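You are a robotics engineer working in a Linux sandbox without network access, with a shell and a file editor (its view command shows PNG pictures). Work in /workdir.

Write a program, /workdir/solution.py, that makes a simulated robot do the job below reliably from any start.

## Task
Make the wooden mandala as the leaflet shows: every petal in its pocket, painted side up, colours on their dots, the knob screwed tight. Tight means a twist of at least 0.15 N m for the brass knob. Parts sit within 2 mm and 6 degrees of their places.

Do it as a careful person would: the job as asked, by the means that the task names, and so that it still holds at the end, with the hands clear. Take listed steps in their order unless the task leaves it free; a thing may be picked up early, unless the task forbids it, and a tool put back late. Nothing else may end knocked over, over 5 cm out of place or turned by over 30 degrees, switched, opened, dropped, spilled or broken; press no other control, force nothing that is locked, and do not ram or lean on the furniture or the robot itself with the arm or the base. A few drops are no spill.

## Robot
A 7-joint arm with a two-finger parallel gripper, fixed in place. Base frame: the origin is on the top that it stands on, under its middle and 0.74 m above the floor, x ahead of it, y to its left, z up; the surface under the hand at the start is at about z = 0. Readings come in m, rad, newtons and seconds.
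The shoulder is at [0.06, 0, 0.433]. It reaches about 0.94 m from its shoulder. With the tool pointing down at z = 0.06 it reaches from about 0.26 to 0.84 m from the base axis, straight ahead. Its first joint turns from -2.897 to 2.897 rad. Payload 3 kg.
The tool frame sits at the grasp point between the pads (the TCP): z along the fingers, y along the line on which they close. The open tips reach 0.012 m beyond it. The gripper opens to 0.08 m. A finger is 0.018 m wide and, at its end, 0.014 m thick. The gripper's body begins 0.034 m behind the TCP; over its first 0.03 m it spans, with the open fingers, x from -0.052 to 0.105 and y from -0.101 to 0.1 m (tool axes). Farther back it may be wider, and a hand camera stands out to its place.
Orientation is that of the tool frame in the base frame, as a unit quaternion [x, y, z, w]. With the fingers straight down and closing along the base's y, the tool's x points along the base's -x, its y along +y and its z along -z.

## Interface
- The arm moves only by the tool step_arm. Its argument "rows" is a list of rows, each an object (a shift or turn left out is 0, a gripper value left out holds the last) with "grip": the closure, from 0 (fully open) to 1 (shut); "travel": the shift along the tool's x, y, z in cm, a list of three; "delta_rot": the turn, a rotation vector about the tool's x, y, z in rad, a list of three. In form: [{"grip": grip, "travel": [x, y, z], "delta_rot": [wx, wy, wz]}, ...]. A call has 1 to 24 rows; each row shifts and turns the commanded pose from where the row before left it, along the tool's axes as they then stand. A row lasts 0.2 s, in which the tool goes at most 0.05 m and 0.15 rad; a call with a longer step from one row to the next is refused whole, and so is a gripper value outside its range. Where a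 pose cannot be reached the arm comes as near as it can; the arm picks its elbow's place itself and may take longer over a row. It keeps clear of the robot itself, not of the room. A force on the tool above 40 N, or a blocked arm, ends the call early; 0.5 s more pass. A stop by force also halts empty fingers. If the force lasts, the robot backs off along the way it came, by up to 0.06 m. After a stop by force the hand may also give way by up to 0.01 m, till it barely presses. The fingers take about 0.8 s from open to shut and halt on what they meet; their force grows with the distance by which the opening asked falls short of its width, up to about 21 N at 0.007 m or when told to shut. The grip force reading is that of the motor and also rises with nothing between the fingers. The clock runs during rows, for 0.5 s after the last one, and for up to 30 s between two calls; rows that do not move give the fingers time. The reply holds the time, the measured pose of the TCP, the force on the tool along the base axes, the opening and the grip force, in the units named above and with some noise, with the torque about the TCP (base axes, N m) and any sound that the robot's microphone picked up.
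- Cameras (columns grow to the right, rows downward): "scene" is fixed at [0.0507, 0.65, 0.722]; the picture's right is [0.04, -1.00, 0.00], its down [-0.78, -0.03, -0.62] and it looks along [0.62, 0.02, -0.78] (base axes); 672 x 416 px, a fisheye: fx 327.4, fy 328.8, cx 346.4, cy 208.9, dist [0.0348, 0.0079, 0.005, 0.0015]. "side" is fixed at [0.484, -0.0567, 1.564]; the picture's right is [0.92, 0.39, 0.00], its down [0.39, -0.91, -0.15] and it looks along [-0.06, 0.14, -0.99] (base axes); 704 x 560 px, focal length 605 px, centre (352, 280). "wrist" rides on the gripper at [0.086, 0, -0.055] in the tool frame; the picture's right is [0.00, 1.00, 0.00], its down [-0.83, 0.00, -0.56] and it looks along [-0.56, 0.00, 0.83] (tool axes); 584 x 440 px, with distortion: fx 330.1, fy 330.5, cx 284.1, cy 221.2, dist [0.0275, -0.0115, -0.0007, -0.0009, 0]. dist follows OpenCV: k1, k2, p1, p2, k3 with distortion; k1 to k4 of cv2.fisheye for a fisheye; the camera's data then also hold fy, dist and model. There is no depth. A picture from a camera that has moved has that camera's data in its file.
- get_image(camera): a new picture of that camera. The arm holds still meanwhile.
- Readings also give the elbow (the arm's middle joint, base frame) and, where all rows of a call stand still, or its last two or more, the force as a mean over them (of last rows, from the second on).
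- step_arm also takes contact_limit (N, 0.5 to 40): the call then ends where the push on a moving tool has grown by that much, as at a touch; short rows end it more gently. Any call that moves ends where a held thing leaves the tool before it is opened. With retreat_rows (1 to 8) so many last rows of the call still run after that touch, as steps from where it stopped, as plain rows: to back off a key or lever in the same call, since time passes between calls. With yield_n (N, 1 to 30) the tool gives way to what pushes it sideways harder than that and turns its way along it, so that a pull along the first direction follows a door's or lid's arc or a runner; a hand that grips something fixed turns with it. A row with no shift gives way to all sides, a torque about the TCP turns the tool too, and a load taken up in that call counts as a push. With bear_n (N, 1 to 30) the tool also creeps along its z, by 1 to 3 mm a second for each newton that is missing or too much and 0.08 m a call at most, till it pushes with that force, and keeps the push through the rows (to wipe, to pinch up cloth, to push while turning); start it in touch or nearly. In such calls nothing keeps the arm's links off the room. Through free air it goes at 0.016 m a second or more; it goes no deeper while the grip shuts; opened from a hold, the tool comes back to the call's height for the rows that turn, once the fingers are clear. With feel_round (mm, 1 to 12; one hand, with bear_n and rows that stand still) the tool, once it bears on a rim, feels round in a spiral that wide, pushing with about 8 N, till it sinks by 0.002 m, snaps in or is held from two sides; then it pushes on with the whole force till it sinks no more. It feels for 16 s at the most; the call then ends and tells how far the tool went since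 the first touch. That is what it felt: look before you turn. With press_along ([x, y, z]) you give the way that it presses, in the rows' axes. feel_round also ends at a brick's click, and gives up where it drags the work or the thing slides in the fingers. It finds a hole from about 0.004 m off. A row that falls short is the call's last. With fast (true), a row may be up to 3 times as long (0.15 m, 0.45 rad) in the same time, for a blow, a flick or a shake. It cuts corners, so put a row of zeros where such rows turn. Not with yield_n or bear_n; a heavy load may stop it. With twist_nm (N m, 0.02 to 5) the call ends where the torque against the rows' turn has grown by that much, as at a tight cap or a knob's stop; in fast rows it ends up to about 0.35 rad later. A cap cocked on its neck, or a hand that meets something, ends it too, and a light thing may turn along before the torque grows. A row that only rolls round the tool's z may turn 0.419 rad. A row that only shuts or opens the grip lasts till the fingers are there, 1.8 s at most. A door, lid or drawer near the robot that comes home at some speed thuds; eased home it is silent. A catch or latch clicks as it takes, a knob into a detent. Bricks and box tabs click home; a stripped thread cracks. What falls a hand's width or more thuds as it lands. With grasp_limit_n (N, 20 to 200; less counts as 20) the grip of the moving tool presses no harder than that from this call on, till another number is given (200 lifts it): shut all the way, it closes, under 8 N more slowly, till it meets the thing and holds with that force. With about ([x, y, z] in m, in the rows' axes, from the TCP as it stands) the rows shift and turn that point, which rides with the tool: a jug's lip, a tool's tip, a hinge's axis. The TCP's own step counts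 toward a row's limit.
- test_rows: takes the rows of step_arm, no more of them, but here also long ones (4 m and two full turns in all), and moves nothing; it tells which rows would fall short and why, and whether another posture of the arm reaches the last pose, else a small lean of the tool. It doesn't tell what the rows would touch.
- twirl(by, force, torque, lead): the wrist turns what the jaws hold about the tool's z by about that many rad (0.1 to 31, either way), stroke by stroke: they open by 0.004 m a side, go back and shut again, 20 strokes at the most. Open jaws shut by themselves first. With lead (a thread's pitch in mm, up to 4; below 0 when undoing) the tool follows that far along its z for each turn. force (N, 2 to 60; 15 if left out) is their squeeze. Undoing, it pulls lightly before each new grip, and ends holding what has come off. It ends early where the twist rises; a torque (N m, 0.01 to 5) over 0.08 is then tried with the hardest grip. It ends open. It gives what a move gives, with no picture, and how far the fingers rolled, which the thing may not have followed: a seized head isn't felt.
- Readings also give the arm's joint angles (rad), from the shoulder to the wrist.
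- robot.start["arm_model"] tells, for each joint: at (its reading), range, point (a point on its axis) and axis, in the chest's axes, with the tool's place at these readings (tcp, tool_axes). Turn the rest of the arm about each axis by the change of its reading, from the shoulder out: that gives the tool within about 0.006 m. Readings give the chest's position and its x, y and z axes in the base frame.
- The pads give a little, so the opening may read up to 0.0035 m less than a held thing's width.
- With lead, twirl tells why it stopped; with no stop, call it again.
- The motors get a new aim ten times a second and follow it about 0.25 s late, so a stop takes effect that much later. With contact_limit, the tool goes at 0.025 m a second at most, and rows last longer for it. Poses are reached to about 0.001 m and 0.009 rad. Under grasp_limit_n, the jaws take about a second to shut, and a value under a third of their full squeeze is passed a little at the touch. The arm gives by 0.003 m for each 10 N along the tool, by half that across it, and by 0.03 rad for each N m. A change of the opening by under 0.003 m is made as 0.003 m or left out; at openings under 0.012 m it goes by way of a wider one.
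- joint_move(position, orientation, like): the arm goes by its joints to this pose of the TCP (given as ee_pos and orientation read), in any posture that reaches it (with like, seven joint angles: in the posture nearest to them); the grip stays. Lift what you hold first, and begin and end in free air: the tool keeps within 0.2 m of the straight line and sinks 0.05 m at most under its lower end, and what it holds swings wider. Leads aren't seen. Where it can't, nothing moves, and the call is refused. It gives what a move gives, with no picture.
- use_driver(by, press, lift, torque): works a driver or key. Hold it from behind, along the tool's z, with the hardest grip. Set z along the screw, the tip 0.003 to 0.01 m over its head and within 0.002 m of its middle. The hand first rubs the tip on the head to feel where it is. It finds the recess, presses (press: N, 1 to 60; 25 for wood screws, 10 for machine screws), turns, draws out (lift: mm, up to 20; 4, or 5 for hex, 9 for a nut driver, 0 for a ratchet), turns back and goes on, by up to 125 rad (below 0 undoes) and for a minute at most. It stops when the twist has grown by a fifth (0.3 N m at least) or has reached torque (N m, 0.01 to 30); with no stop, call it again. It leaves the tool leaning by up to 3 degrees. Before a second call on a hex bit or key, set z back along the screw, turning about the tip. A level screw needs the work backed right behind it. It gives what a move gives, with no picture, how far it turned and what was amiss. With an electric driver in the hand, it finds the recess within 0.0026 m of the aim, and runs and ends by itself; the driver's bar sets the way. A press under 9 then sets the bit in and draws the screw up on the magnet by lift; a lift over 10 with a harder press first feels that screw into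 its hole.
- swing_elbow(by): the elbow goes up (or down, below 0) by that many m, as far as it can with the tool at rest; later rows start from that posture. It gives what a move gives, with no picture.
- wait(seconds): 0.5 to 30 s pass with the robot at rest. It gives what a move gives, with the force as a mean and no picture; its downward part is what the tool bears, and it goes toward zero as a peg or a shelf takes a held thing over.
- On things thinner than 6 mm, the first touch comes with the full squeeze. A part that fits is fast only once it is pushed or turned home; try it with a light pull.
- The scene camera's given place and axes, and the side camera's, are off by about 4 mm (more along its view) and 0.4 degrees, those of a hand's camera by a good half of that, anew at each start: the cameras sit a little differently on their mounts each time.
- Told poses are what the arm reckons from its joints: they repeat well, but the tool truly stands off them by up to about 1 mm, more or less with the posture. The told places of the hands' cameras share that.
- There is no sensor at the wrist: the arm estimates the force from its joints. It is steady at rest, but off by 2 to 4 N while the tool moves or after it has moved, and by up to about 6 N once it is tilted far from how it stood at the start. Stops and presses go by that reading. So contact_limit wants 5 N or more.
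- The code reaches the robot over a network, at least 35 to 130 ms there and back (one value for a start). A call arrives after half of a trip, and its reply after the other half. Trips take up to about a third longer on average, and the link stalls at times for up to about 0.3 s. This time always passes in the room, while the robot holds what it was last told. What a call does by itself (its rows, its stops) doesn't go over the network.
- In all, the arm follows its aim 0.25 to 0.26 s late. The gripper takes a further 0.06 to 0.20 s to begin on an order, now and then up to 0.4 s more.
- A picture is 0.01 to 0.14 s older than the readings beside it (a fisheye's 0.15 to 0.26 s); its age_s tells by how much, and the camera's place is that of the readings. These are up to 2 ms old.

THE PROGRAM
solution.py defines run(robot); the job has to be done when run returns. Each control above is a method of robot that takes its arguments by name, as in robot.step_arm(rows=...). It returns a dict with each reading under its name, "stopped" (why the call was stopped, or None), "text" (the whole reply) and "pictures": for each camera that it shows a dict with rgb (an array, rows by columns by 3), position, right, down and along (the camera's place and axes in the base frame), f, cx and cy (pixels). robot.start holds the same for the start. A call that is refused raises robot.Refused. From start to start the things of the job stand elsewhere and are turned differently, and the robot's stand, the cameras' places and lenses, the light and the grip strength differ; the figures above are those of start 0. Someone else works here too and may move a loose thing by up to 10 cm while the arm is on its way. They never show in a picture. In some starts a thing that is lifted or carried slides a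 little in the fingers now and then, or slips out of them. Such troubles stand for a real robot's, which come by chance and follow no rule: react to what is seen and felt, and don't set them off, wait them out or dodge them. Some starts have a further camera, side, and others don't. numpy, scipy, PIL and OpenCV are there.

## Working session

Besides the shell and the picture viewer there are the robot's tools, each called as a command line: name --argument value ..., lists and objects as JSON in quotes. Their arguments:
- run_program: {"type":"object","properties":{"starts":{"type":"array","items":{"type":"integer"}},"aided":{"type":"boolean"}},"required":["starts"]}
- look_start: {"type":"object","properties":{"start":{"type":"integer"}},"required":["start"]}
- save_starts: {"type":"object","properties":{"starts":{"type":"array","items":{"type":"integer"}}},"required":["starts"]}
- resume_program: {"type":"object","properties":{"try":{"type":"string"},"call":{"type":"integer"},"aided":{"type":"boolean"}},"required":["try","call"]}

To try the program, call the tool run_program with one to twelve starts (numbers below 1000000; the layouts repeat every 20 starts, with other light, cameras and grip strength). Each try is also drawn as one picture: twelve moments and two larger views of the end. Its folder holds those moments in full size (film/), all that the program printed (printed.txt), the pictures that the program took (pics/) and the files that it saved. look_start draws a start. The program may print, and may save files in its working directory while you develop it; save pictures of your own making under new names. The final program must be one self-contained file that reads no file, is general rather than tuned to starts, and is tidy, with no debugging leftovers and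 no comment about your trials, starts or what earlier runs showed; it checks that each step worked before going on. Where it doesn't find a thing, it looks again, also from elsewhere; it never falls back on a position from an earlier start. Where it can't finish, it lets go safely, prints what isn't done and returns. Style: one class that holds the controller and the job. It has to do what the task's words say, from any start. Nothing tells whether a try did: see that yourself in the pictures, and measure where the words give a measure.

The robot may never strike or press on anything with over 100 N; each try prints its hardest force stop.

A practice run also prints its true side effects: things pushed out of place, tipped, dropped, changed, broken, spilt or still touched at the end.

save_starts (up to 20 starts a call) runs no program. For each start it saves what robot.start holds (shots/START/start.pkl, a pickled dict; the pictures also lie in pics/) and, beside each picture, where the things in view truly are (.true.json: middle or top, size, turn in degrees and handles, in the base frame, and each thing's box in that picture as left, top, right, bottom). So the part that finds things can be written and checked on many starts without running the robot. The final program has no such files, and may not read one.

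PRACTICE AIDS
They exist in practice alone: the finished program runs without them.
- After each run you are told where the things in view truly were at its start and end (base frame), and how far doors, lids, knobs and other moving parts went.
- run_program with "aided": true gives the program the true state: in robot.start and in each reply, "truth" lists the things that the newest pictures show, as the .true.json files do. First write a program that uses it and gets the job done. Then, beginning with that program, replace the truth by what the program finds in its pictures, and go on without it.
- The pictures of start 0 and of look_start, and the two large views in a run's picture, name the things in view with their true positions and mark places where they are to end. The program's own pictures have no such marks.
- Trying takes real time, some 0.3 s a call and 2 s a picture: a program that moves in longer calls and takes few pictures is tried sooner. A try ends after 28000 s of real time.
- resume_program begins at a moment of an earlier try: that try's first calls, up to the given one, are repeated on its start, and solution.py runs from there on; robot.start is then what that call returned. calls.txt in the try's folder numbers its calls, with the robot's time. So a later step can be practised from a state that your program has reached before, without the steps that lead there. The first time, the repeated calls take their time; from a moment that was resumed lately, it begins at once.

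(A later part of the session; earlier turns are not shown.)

run_program --starts '[1]' --aided true

```text
start 1: the program ran to its end; ended at 19 s after 18 calls; force stops 0; side effects: none; picture: runs/003_start1/film.png
truly, at the start (base frame, m): red petal middle [0.356, 0.252, 0.008], turned -171.0 degrees; orange petal middle [0.271, -0.237, 0.008], turned -178.0 degrees; yellow petal middle [0.269, 0.303, 0.008], turned 108.0 degrees; green petal middle [0.371, -0.223, 0.008], turned 21.0 degrees; blue petal middle [0.472, 0.279, 0.008], turned -171.0 degrees; purple petal middle [0.276, -0.315, 0.008], turned -31.0 degrees; pink petal middle [0.382, 0.159, 0.008], turned -158.0 degrees; dotted petal middle [0.213, 0.194, 0.01], turned 80.0 degrees; dotted petal middle [0.408, -0.44, 0.01], turned 167.0 degrees; dotted petal middle [0.118, 0.34, 0.01], turned 128.0 degrees; dotted petal middle [0.126, -0.283, 0.01], turned -6.0 degrees; dotted petal middle [0.431, 0.352, 0.01], turned 141.0 degrees; dotted petal middle [0.44, -0.361, 0.01], turned -98.0 degrees; dotted petal middle [0.274, 0.196, 0.01], turned -169.0 degrees; scalloped disc middle [0.531, -0.364, 0.006], turned 60.0 degrees; brass knob middle [0.179, -0.226, 0.009], turned 123.0 degrees
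truly, at the end (base frame, m): red petal middle [0.356, 0.252, 0.008], turned -171.0 degrees; orange petal middle [0.271, -0.237, 0.008], turned -178.0 degrees; yellow petal middle [0.269, 0.303, 0.008], turned 108.0 degrees; green petal middle [0.371, -0.223, 0.008], turned 21.0 degrees; blue petal middle [0.472, 0.279, 0.008], turned -171.0 degrees; purple petal middle [0.276, -0.315, 0.008], turned -31.0 degrees; pink petal middle [0.382, 0.159, 0.008], turned -158.0 degrees; dotted petal middle [0.213, 0.194, 0.01], turned 80.0 degrees; dotted petal middle [0.408, -0.44, 0.01], turned 167.0 degrees; dotted petal middle [0.118, 0.34, 0.01], turned 128.0 degrees; dotted petal middle [0.126, -0.283, 0.01], turned -6.0 degrees; dotted petal middle [0.431, 0.352, 0.01], turned 141.0 degrees; dotted petal middle [0.44, -0.361, 0.01], turned -98.0 degrees; dotted petal middle [0.274, 0.196, 0.01], turned -169.0 degrees; scalloped disc middle [0.531, -0.364, 0.006], turned 60.0 degrees; brass knob middle [0.179, -0.226, 0.009], turned 123.0 degrees
ngles: [-1.888, -0.735, 2.077, 2.838, 2.3, 0.672, -1.899]
elbow: [0.204, 0.2071, 0.6411]
chest position: [0.0, 0.0002, 0.4331]
chest axes: [[1.0, -0.0001, 0.0], [0.0001, 1.0, 0.0], [0.0, 0.0, 1.0]]
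dict_keys(['stopped', 'text', 'taken', 'truth', 'pictures']) taken
clock: 14.1
ee_pos: [0.3299, 0.0004, 0.2]
orientation: [0.0, 1.0, 0.001, -0.001]
force: [0.4, 0.6, 0.2]
moment: [-0.09, -0.03, 0.05]
finger_gap: 0.08
grasp_force: 0.0
joint angles: [-1.063, -0.951, 1.548, 2.995, 1.445, 0.965, -0.881]
elbow: [0.0069, 0.264, 0.6179]
chest position: [-0.0001, 0.0002, 0.4331]
chest axes: [[1.0, 0.0001, 0.0], [-0.0001, 1.0, 0.0], [0.0, 0.0, 1.0]]
dict_keys(['stopped', 'text', 'taken', 'truth', 'pictures']) taken
clock: 15.9
ee_pos: [0.3306, 0.0001, 0.1202]
orientation: [-0.001, 1.0, 0.001, -0.002]
force: [0.6, -0.2, 0.4]
moment: [-0.09, -0.09, -0.01]
finger_gap: 0.08
grasp_force: 0.1
joint angles: [-1.595, -0.663, 2.089, 2.864, 1.71, 0.574, -1.138]
elbow: [0.137, 0.2251, 0.657]
chest position: [0.0, 0.0002, 0.4331]
chest axes: [[1.0, 0.0, 0.0], [0.0, 1.0, 0.0], [0.0, 0.0, 1.0]]
dict_keys(['stopped', 'text', 'taken', 'truth', 'pictures']) taken
clock: 18.0
ee_pos: [0.3299, 0.0001, 0.2507]
orientation: [0.001, 0.969, -0.001, -0.247]
force: [-0.7, 0.5, -0.3]
moment: [-0.01, -0.02, -0.09]
finger_gap: 0.08
grasp_force: 0.0
joint angles: [-1.321, -0.956, 1.452, 2.712, 0.822, 1.428, -0.709]
elbow: [0.077, 0.265, 0.623]
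chest position: [0.0, 0.0002, 0.4331]
chest axes: [[1.0, 0.0, 0.0], [0.0, 1.0, 0.0], [0.0, 0.0, 1.0]]
dict_keys(['stopped', 'text', 'taken', 'truth', 'pictures']) taken
dict_keys(['stopped', 'text', 'clock', 'ee_pos', 'orientation', 'force', 'moment', 'finger_gap', 'grasp_force', 'joint angles', 'elbow', "joints allow a turn about the tool's z of", 'chest position', 'chest axes', 'truth', 'pictures']) clock: 19.1
ee_pos: [0.3399, -0.0004, 0.2683]
orientation: [0.0, 0.969, 0.0, -0.247]
force: [-0.1, 0.7, -0.9]
moment: [-0.02, 0.17, 0.01]
finger_gap: 0.08
grasp_force: 0.0
joint angles: [-1.326, -0.951, 1.407, 2.677, 0.777, 1.463, -0.7]
elbow: [0.078, 0.262, 0.627]
joints allow a turn about the tool's z of: [2.967, -3.491]
chest position: [0.0, 0.0002, 0.4331]
chest axes: [[1.0, 0.0, 0.0], [0.0, 1.0, 0.0], [0.0, 0.0, 1.0]] dict_keys([])
dict_keys(['stopped', 'text', 'would fall short', 'truth', 'pictures']) would fall short: row 1, 2 (row 1: joint 1 at its end (1 is at the shoulder); short by 0.518 m and 0.0 rad; no clear posture reaches the last pose from here)
```

```bash
cd /workdir; ls -R runs/003_start1 | head -60; head -30 runs/003_start1/printed.txt; cat runs/003_start1/calls.txt
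```

```text
runs/003_start1:
calls.txt
film
film.png
log.pkl
pics
printed.txt
solution.py

runs/003_start1/film:
00_0s.png
01_0s.png
02_5s.png
03_5s.png
04_5s.png
05_12s.png
06_12s.png
07_18s.png
08_18s.png
09_18s.png
10_19s.png
11_19s.png

runs/003_start1/pics:
000_scene.json
000_scene.png
000_side.json
000_side.png
000_wrist.json
000_wrist.png
002_wrist.json
002_wrist.png
005_wrist.json
005_wrist.png
007_wrist.json
007_wrist.png
009_wrist.json
009_wrist.png
012_wrist.json
012_wrist.png
014_wrist.json
014_wrist.png
016_wrist.json
016_wrist.png
019_wrist.json
019_wrist.png
/workdir/runs/003_start1 ['Refused', 'start']
dict_keys(['stopped', 'text', 'clock', 'ee_pos', 'orientation', 'force', 'moment', 'finger_gap', 'grasp_force', 'joint angles', 'elbow', 'chest position', 'chest axes', 'truth', 'pictures', 'arm_model'])
clock: 3.6
ee_pos: [0.4, -0.0003, 0.2999]
orientation: [0.001, 0.985, 0.0, 0.174]
force: [0.8, 0.7, 0.2]
moment: [-0.2, -0.03, -0.01]
finger_gap: 0.08
grasp_force: 0.2
joint angles: [-0.764, -0.817, 1.077, 2.991, 1.297, 0.63, -0.836]
elbow: [-0.037, 0.193, 0.6781]
chest position: [0.0, 0.0002, 0.4331]
chest axes: [[1.0, 0.0, 0.0], [0.0, 1.0, 0.0], [0.0, 0.0, 1.0]]
dict_keys(['stopped', 'text', 'taken', 'truth', 'pictures']) taken
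clock: 5.4
ee_pos: [0.3799, 0.1204, 0.2197]
orientation: [0.0, 0.985, -0.002, 0.175]
force: [1.4, 1.0, -0.8]
moment: [-0.17, -0.08, 0.02]
finger_gap: 0.08
grasp_force: 0.1
joint angles: [-0.808, -0.583, 1.662, 2.885, 1.682, 0.3, -0.716]
elbow: [-0.005, 0.1872, 0.693]
chest position: [0.0, 0.0002, 0.4331]
chest axes: [[1.0, 0.0, 0.0], [0.0, 1.0, 0.0], [0.0, 0.0, 1.0]]
dict_keys(['stopped', 'text', 'taken', 'truth', 'pictures']) taken
clock: 7.5
ee_pos: [0.38, -0.0801, 0.22]
orientation: [-0.001, 0.985, 0.0, 0.174]
force: [0.6, 0.9, -0.6]
1 3.6 s joint_move
2 3.7 s get_image
3 5.4 s joint_move
4 5.5 s get_image
5 7.5 s joint_move
6 7.6 s get_image
7 9.7 s joint_move
8 9.8 s get_image
9 11.8 s joint_move
10 11.9 s get_image
11 14.1 s joint_move
12 14.2 s get_image
13 15.9 s joint_move
14 16.0 s get_image
15 18.0 s joint_move
16 18.1 s get_image
17 19.1 s step_arm
18 19.2 s test_rows
```

View /workdir/runs/003_start1/film.png

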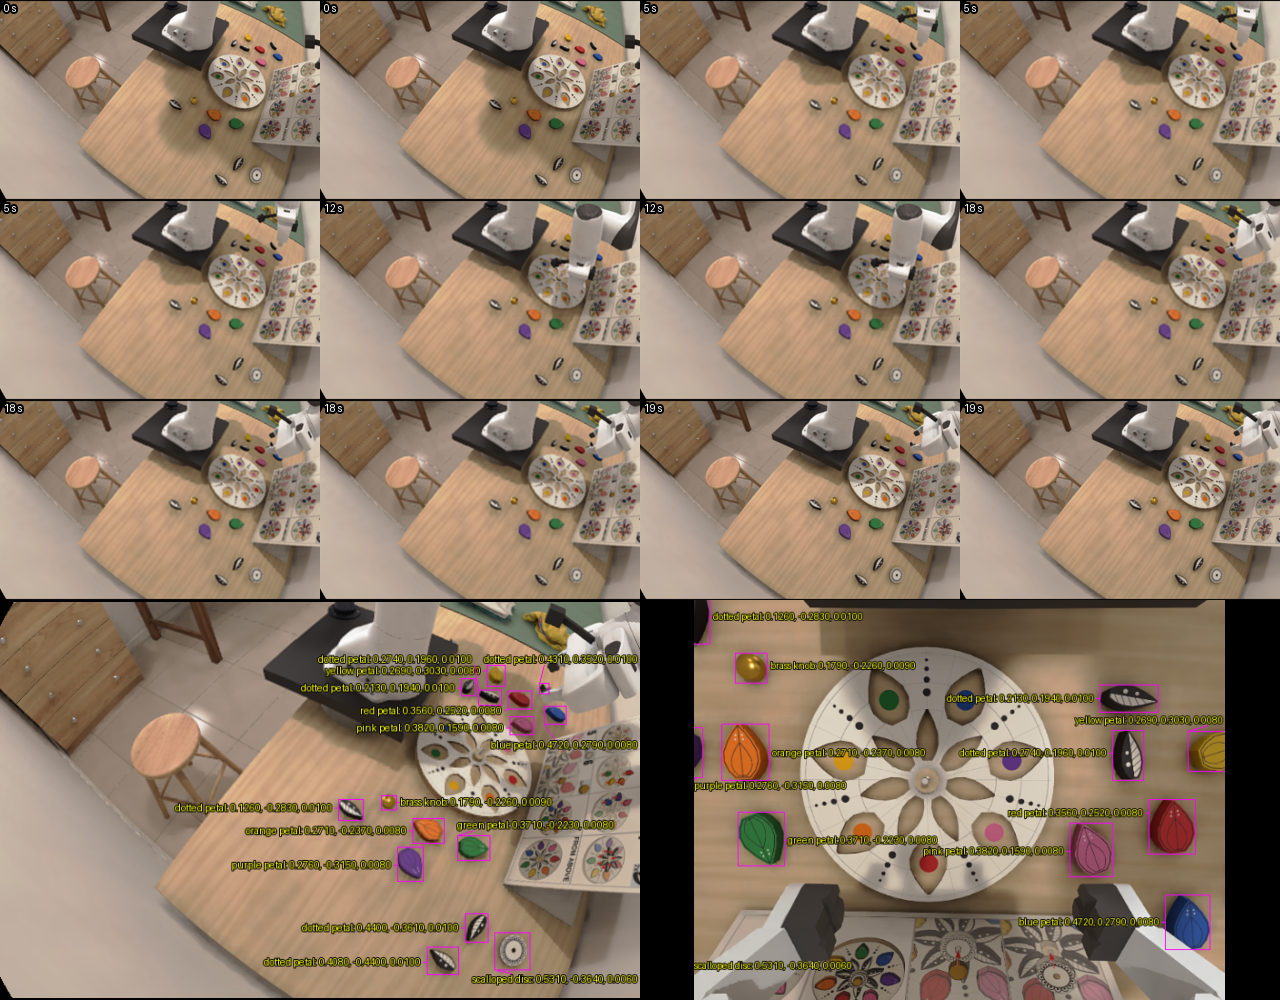

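```bash
cd /workdir; python3 -c "
import cv2, numpy as np
P='runs/003_start1/pics/'
def L(n): return cv2.resize(cv2.rotate(cv2.imread(P+n+'_wrist.png'),cv2.ROTATE_180),None,fx=1.5,fy=1.5,interpolation=cv2.INTER_CUBIC)
cv2.imwrite('v/a.png',np.vstack([np.hstack([L('005'),L('007')]),np.hstack([L('009'),L('012')])]))
def L(n): return cv2.resize(cv2.imread(P+n+'_wrist.png'),None,fx=1.5,fy=1.5,interpolation=cv2.INTER_CUBIC)
cv2.imwrite('v/b.png',np.hstack([L('014'),L('016')]))
"
```

```text
(no output)
```

View /workdir/v/a.png

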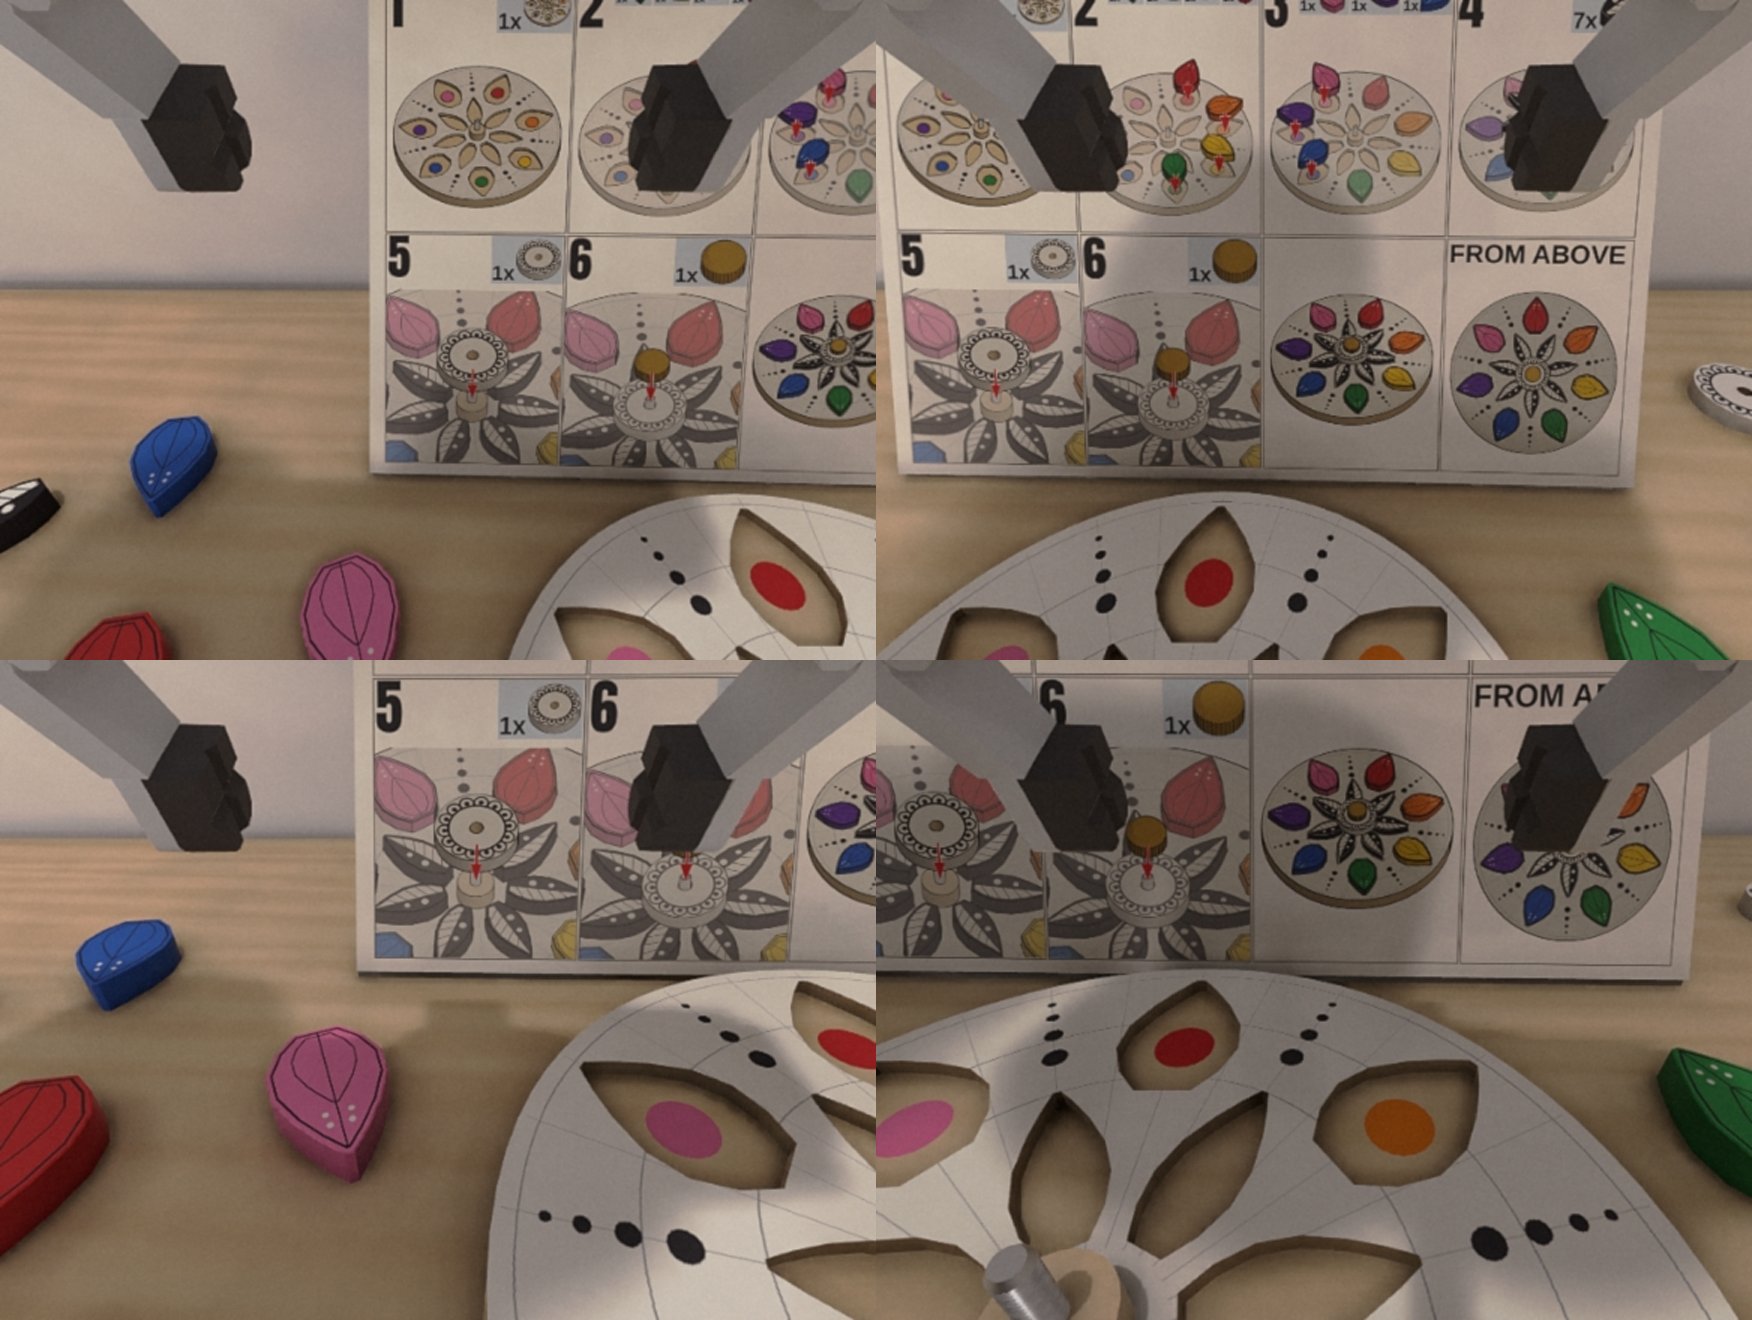

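View /workdir/v/b.png

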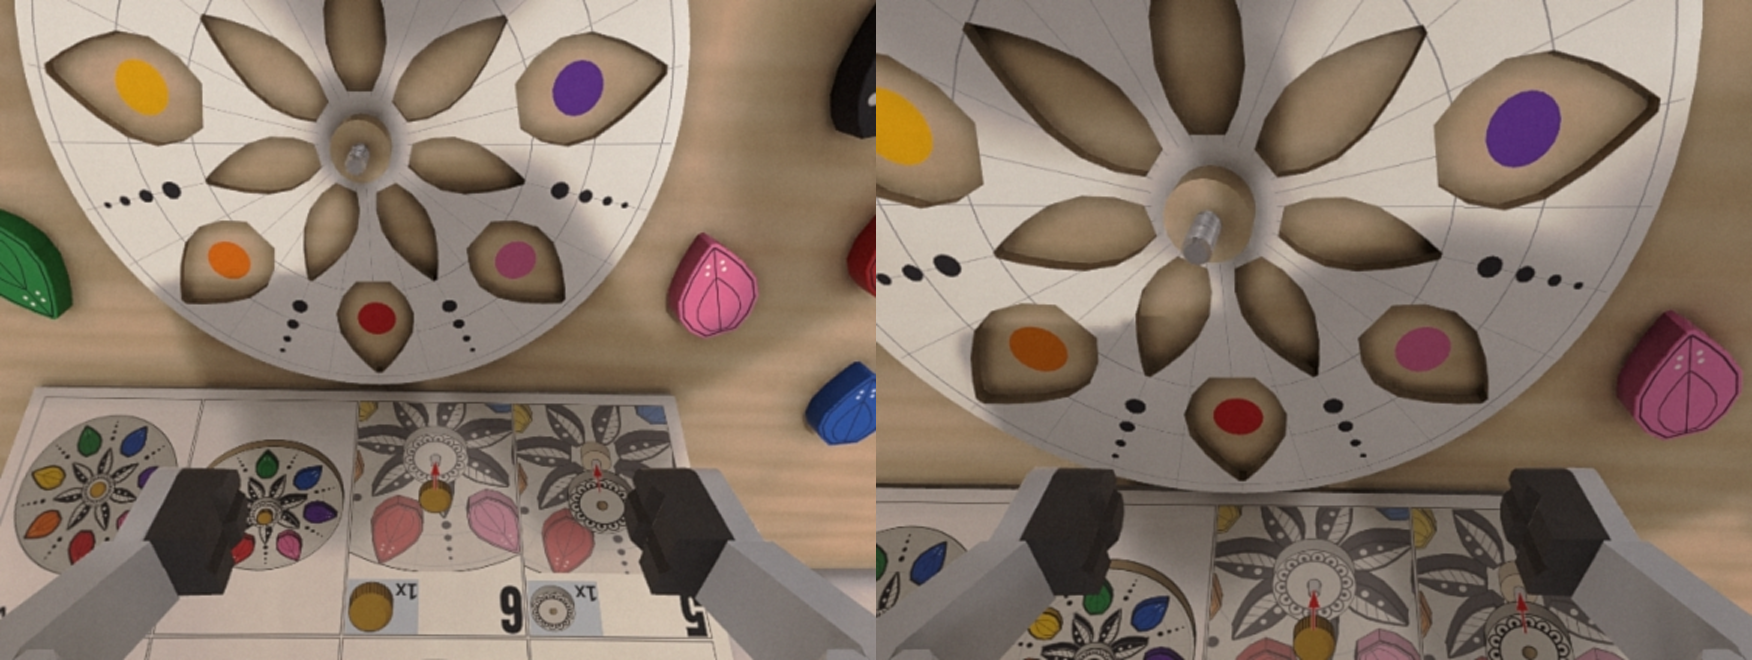

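```bash
cd /workdir; mkdir -p dev; cat > dev/cam.py <<'EOF'
import numpy as np, cv2, json, pickle
class Cam:
    def __init__(s,p):
        s.p=np.array(p['position'],float)
        R=np.array([p['right'],p['down'],p['along']],float).T
        u,_,vt=np.linalg.svd(R); s.R=u@vt
        s.K=np.array([[p['f'],0,p['cx']],[0,p.get('fy',p['f']),p['cy']],[0,0,1.]])
        s.model=p.get('model'); s.dist=np.array(p.get('dist',[0,0,0,0,0]),float)
        s.rgb=p.get('rgb')
    def project(s,X):
        X=np.asarray(X,float); c=(X-s.p)@s.R
        z=np.maximum(c[...,2],1e-6)
        x=c[...,0]/z; y=c[...,1]/z; r2=x*x+y*y; d=s.dist
        if s.model=='fisheye':
            r=np.sqrt(r2)+1e-12; t=np.arctan(r); t2=t*t
            k=t*(1+t2*(d[0]+t2*(d[1]+t2*(d[2]+t2*d[3]))))/r
            xd,yd=x*k,y*k
        else:
            k=1+r2*(d[0]+r2*(d[1]+r2*d[4]))
            xd=x*k+2*d[2]*x*y+d[3]*(r2+2*x*x); yd=y*k+d[2]*(r2+2*y*y)+2*d[3]*x*y
        return np.stack([s.K[0,0]*xd+s.K[0,2],s.K[1,1]*yd+s.K[1,2]],-1)
    def rays(s,uv):
        uv=np.asarray(uv,float).reshape(-1,1,2)
        n=(cv2.fisheye.undistortPoints(uv,s.K,s.dist) if s.model=='fisheye' else cv2.undistortPoints(uv,s.K,s.dist)).reshape(-1,2)
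        return np.c_[n,np.ones(len(n))]@s.R.T
    def onz(s,uv,z):
        r=s.rays(uv); return s.p+r*((z-s.p[2])/r[:,2])[:,None]
    def ortho(s,x0,x1,y0,y1,z,res):
        xs=np.arange(x0,x1,res); ys=np.arange(y1,y0,-res)
        X,Y=np.meshgrid(xs,ys)
        uv=s.project(np.stack([X,Y,np.full_like(X,z)],-1)).astype(np.float32)
        return cv2.remap(s.rgb,uv[...,0],uv[...,1],cv2.INTER_CUBIC)
def start(n): return pickle.load(open(f'/workdir/shots/{n}/start.pkl','rb'))
def truth(n): return json.load(open(f'/workdir/shots/{n}/pics/000_side.true.json'))['things']
def load(path):
    p=json.load(open(path+'.json')); p['rgb']=cv2.imread(path+'.png')[...,::-1].copy(); return p
def save(path,rgb): cv2.imwrite(path,np.ascontiguousarray(rgb[...,::-1]))
def tri(cs,uvs):
    A=np.zeros((3,3));b=np.zeros(3)
    for c,uv in zip(cs,uvs):
        r=c.rays(uv)[0]; r/=np.linalg.norm(r); M=np.eye(3)-np.outer(r,r); A+=M; b+=M@c.p
    X=np.linalg.solve(A,b)
    return X,[np.round(c.project(X)-uv,1) for c,uv in zip(cs,uvs)]
EOF
cat > dev/t1.py <<'EOF'
from cam import *
ims=[]
for s in [1,7,8,11,12,14,18,3]:
    c=Cam(start(s)['pictures']['side'])
    im=c.ortho(-0.35,0.35,-0.35,0.35,0.1,0.0016)
    for v in np.arange(-0.3,0.31,0.1):
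        k=int((v+0.35)/0.0016); im[k,::3]=(255,255,0); im[::3,k]=(255,255,0)
    ims.append(im)
save('../v/a.png',np.vstack([np.hstack(ims[:4]),np.hstack(ims[4:])]))
EOF
cd dev; python3 t1.py
```

```text
(no output)
```

View /workdir/v/a.png

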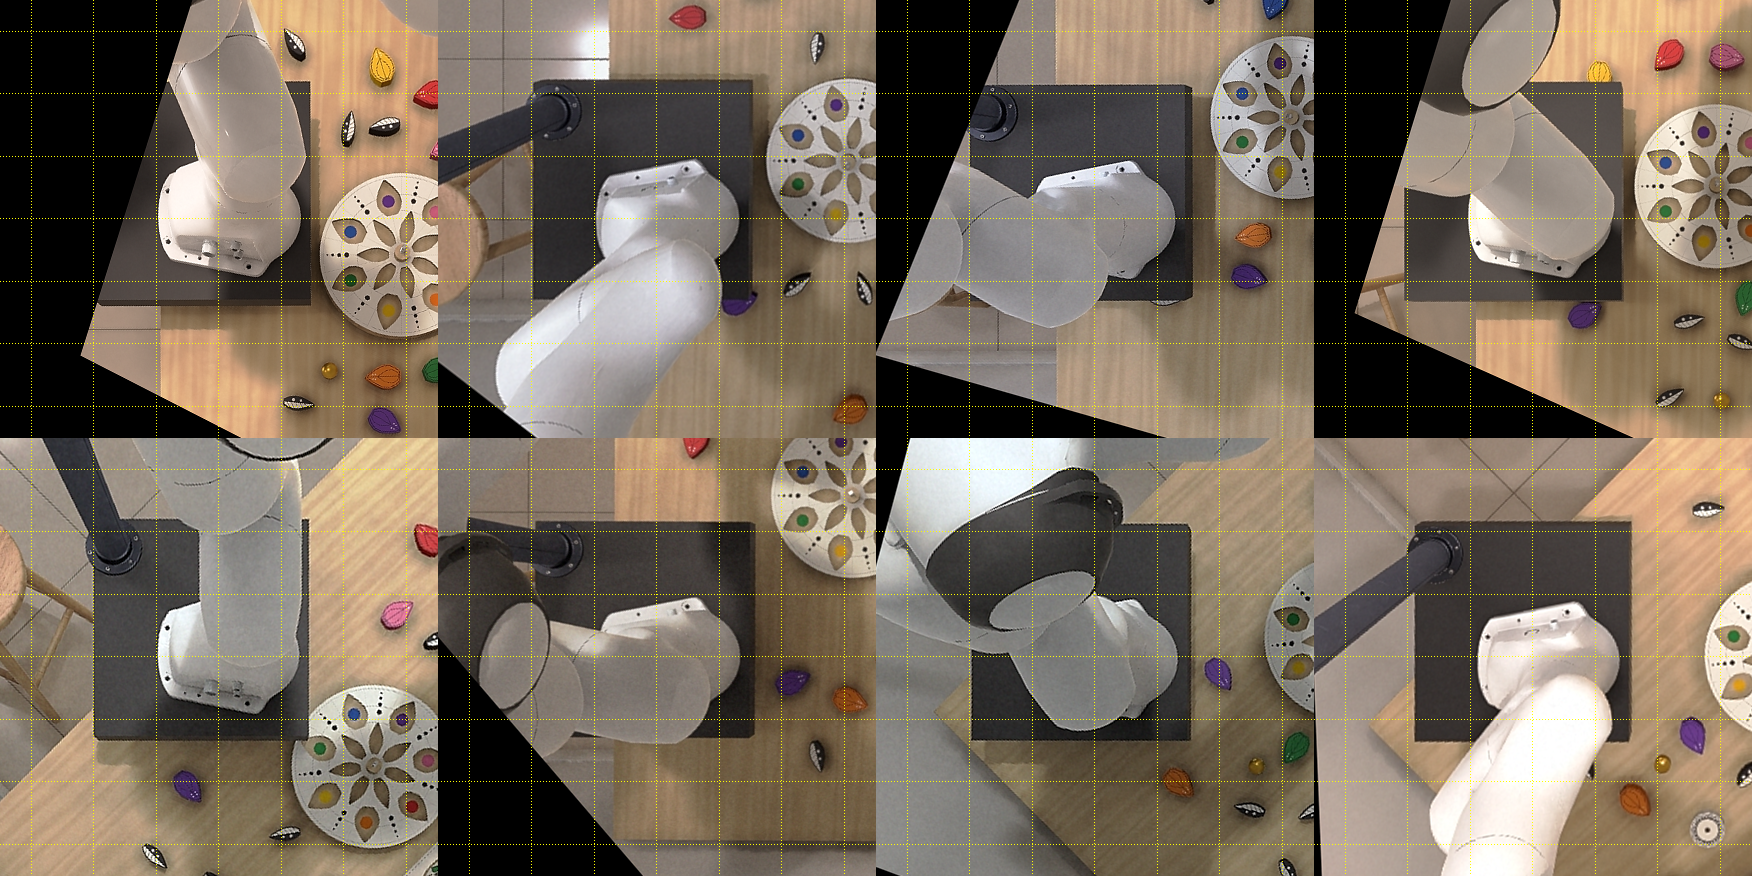

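```bash
cd /workdir/dev; cat > t2.py <<'EOF'
from cam import *
ims=[]
for s in range(20):
    d=start(s)
    if s<3 or s==7: print(s,d['arm_model']['range'])
    c=Cam(d['pictures']['side'])
    im=c.ortho(-0.4,1.1,-0.8,0.8,0.0,0.0045)
    cv2.putText(im,str(s),(5,20),0,0.7,(255,255,0),2)
    for v in np.arange(-0.8,1.11,0.2):
        k=int((v+0.4)/0.0045)
        if 0<=k<im.shape[1]: im[::4,k]=(255,255,0)
        k=int((v+0.8)/0.0045)
        if 0<=k<im.shape[0]: im[k,::4]=(255,255,0)
    ims.append(im)
save('../v/a.png',np.vstack([np.hstack(ims[k:k+5]) for k in range(0,20,5)]))
EOF
python3 t2.py
```

```text
0 [[-2.86234, 2.86234], [-1.72788, 1.72788], [-2.86234, 2.86234], [0.10472, 3.03687], [-2.86234, 2.86234], [-0.57596, 3.12414], [-3.64774, 2.07694]]
1 [[-2.86234, 2.86234], [-1.72788, 1.72788], [-2.86234, 2.86234], [0.10472, 3.03687], [-2.86234, 2.86234], [-0.57596, 3.12414], [-3.64774, 2.07694]]
2 [[-2.86234, 2.86234], [-1.72788, 1.72788], [-2.86234, 2.86234], [0.10472, 3.03687], [-2.86234, 2.86234], [-0.57596, 3.12414], [-3.64774, 2.07694]]
7 [[-2.86234, 2.86234], [-1.72788, 1.72788], [-2.86234, 2.86234], [0.10472, 3.03687], [-2.86234, 2.86234], [-0.57596, 3.12414], [-3.64774, 2.07694]]
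```

View /workdir/v/a.png

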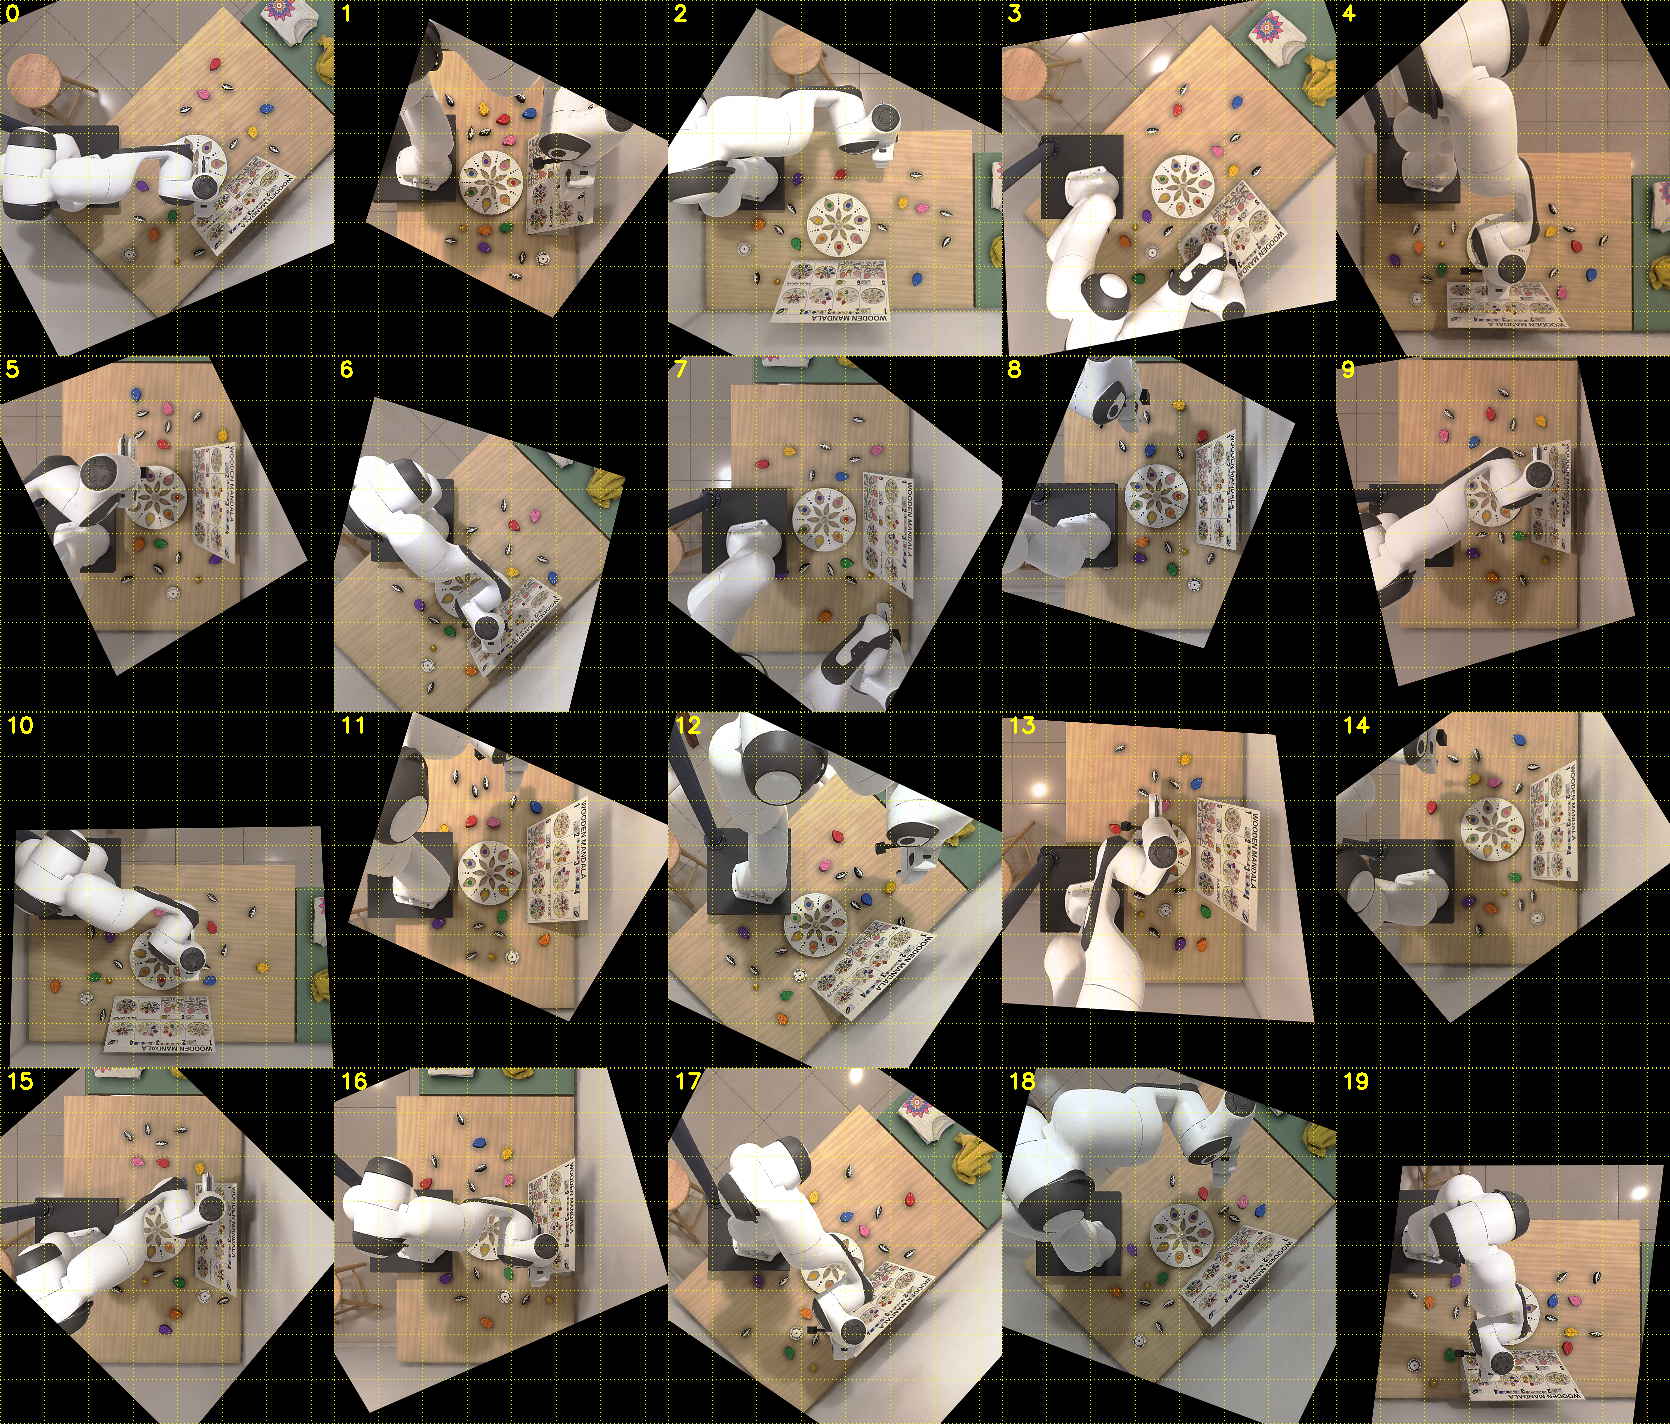

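```bash
cd /workdir/dev; cat > t3.py <<'EOF'
from cam import *
from scipy.spatial.transform import Rotation as Rot
import re,ast
def fk(m,q,base):
    R=np.eye(3); t=np.zeros(3)
    for a,p,q0,qi in zip(m['axis'],m['point'],m['at'],q):
        a=np.array(a)/np.linalg.norm(a); Ri=Rot.from_rotvec(a*(qi-q0)).as_matrix(); p=np.array(p)
        t=t+R@(p-Ri@p); R=R@Ri
    return R@np.array(m['tcp'])+t+base, R@np.array(m['tool_axes']).T
txt=open('../runs/003_start1/printed.txt').read()
ee=[ast.literal_eval(x) for x in re.findall(r'ee_pos: (\[.*?\])',txt)]
qs=[ast.literal_eval(x) for x in re.findall(r'joint angles: (\[.*?\])',txt)]
for s in [1,0,5]:
  d=start(s); m=d['arm_model']
  for e,q in zip(ee,qs):
    p,R=fk(m,q,np.array(d['chest position'])); print(np.round((p-e)*1000,1),end=' ')
  print()
# zero configuration
m=start(1)['arm_model']
R=np.eye(3); t=np.zeros(3)
for a,p,q0 in zip(m['axis'],m['point'],m['at']):
    a=np.array(a); p=np.array(p)
    print(np.round(R@a,3),np.round(R@p+t,4))
    Ri=Rot.from_rotvec(a*(0-q0)).as_matrix(); t=t+R@(p-Ri@p); R=R@Ri
print(np.round(R@np.array(m['tcp'])+t,4),np.round(R@np.array(m['tool_axes']).T,3))
log=pickle.load(open('../runs/003_start1/log.pkl','rb'))
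print(log[0]['truth'][:2] if isinstance(log[0]['truth'],list) else log[0]['truth'])
print({k:v for k,v in log[0]['pictures']['wrist'].items() if k!='rgb'})
for s in range(20):
    w=start(s)['pictures']['wrist']; print(s,w['f'],w['fy'],w['cx'],w['cy'],w['dist'])
EOF
python3 t3.py
```

```text
[0.2 0.7 0.3] [0.1 0.9 0.1] [-0.  -0.1  0. ] [ 0.   0.5 -0.1] [0.5 0.4 0.2] [-0.1 -0.  -0.2] [-0.   0.5 -0. ] [0.3 0.7 0.2] [-0.   0.4 -0. ] 
[0.  0.5 0.3] [-0.1  0.6  0.1] [-0.2 -0.2 -0. ] [-0.2  0.3 -0.2] [0.3 0.3 0.2] [-0.2 -0.3 -0.2] [-0.2  0.3 -0. ] [0.2 0.4 0.1] [-0.1  0.2 -0.1] 
[0.1 0.4 0.2] [-0.   0.6  0.1] [-0.1 -0.3 -0. ] [-0.1  0.3 -0.1] [0.4 0.2 0.2] [-0.2 -0.3 -0.2] [-0.2  0.3 -0.1] [0.2 0.4 0.1] [-0.2  0.2 -0.1] 
[0. 0. 1.] [0.06 0.   0.  ]
[0. 1. 0.] [0.06 0.   0.  ]
[-0.  0.  1.] [0.06  0.    0.316]
[ 0.  1. -0.] [0.1425 0.     0.316 ]
[-0.  0.  1.] [ 0.0598 -0.      0.7001]
[0. 1. 0.] [ 0.0598 -0.      0.7001]
[-0. -0.  1.] [-0.0281  0.      0.8071]
[-0.0282  0.      0.9071] [[ 1.  0. -0.]
 [-0.  1. -0.]
 [ 0.  0.  1.]]
[{'name': 'red petal', 'centre': [0.356, 0.252, 0.008], 'size': [0.061, 0.042, 0.016], 'yaw': -171.0, 'tilt': 0, 'foot_top_z': [0.0, 0.016]}, {'name': 'orange petal', 'centre': [0.271, -0.237, 0.008], 'size': [0.061, 0.042, 0.016], 'yaw': -178.0, 'tilt': 0, 'foot_top_z': [0.0, 0.016]}]
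{'position': array([ 3.002e-01, -3.000e-04,  3.219e-01]), 'right': array([0.0022, 1.    , 0.001 ]), 'down': array([ 0.5863, -0.0022,  0.81  ]), 'along': array([ 0.81  , -0.0012, -0.5863]), 'f': 330.1, 'cx': 284.1, 'cy': 221.2, 'fy': 330.5, 'dist': array([ 0.0275, -0.0115, -0.0007, -0.0009,  0.    ]), 'model': 'radial', 'age_s': 0.024}
0 330.1 330.5 284.1 221.2 [ 0.0275 -0.0115 -0.0007 -0.0009  0.    ]
1 330.1 330.5 284.1 221.2 [ 0.0275 -0.0115 -0.0007 -0.0009  0.    ]
2 330.1 330.5 284.1 221.2 [ 0.0275 -0.0115 -0.0007 -0.0009  0.    ]
3 330.1 330.5 284.1 221.2 [ 0.0275 -0.0115 -0.0007 -0.0009  0.    ]
4 330.1 330.5 284.1 221.2 [ 0.0275 -0.0115 -0.0007 -0.0009  0.    ]
5 330.1 330.5 284.1 221.2 [ 0.0275 -0.0115 -0.0007 -0.0009  0.    ]
6 330.1 330.5 284.1 221.2 [ 0.0275 -0.0115 -0.0007 -0.0009  0.    ]
7 330.1 330.5 284.1 221.2 [ 0.0275 -0.0115 -0.0007 -0.0009  0.    ]
8 330.1 330.5 284.1 221.2 [ 0.0275 -0.0115 -0.0007 -0.0009  0.    ]
9 330.1 330.5 284.1 221.2 [ 0.0275 -0.0115 -0.0007 -0.0009  0.    ]
10 330.1 330.5 284.1 221.2 [ 0.0275 -0.0115 -0.0007 -0.0009  0.    ]
11 330.1 330.5 284.1 221.2 [ 0.0275 -0.0115 -0.0007 -0.0009  0.    ]
12 330.1 330.5 284.1 221.2 [ 0.0275 -0.0115 -0.0007 -0.0009  0.    ]
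13 330.1 330.5 284.1 221.2 [ 0.0275 -0.0115 -0.0007 -0.0009  0.    ]
14 330.1 330.5 284.1 221.2 [ 0.0275 -0.0115 -0.0007 -0.0009  0.    ]
15 330.1 330.5 284.1 221.2 [ 0.0275 -0.0115 -0.0007 -0.0009  0.    ]
16 330.1 330.5 284.1 221.2 [ 0.0275 -0.0115 -0.0007 -0.0009  0.    ]
17 330.1 330.5 284.1 221.2 [ 0.0275 -0.0115 -0.0007 -0.0009  0.    ]
18 330.1 330.5 284.1 221.2 [ 0.0275 -0.0115 -0.0007 -0.0009  0.    ]
19 330.1 330.5 284.1 221.2 [ 0.0275 -0.0115 -0.0007 -0.0009  0.    ]
```

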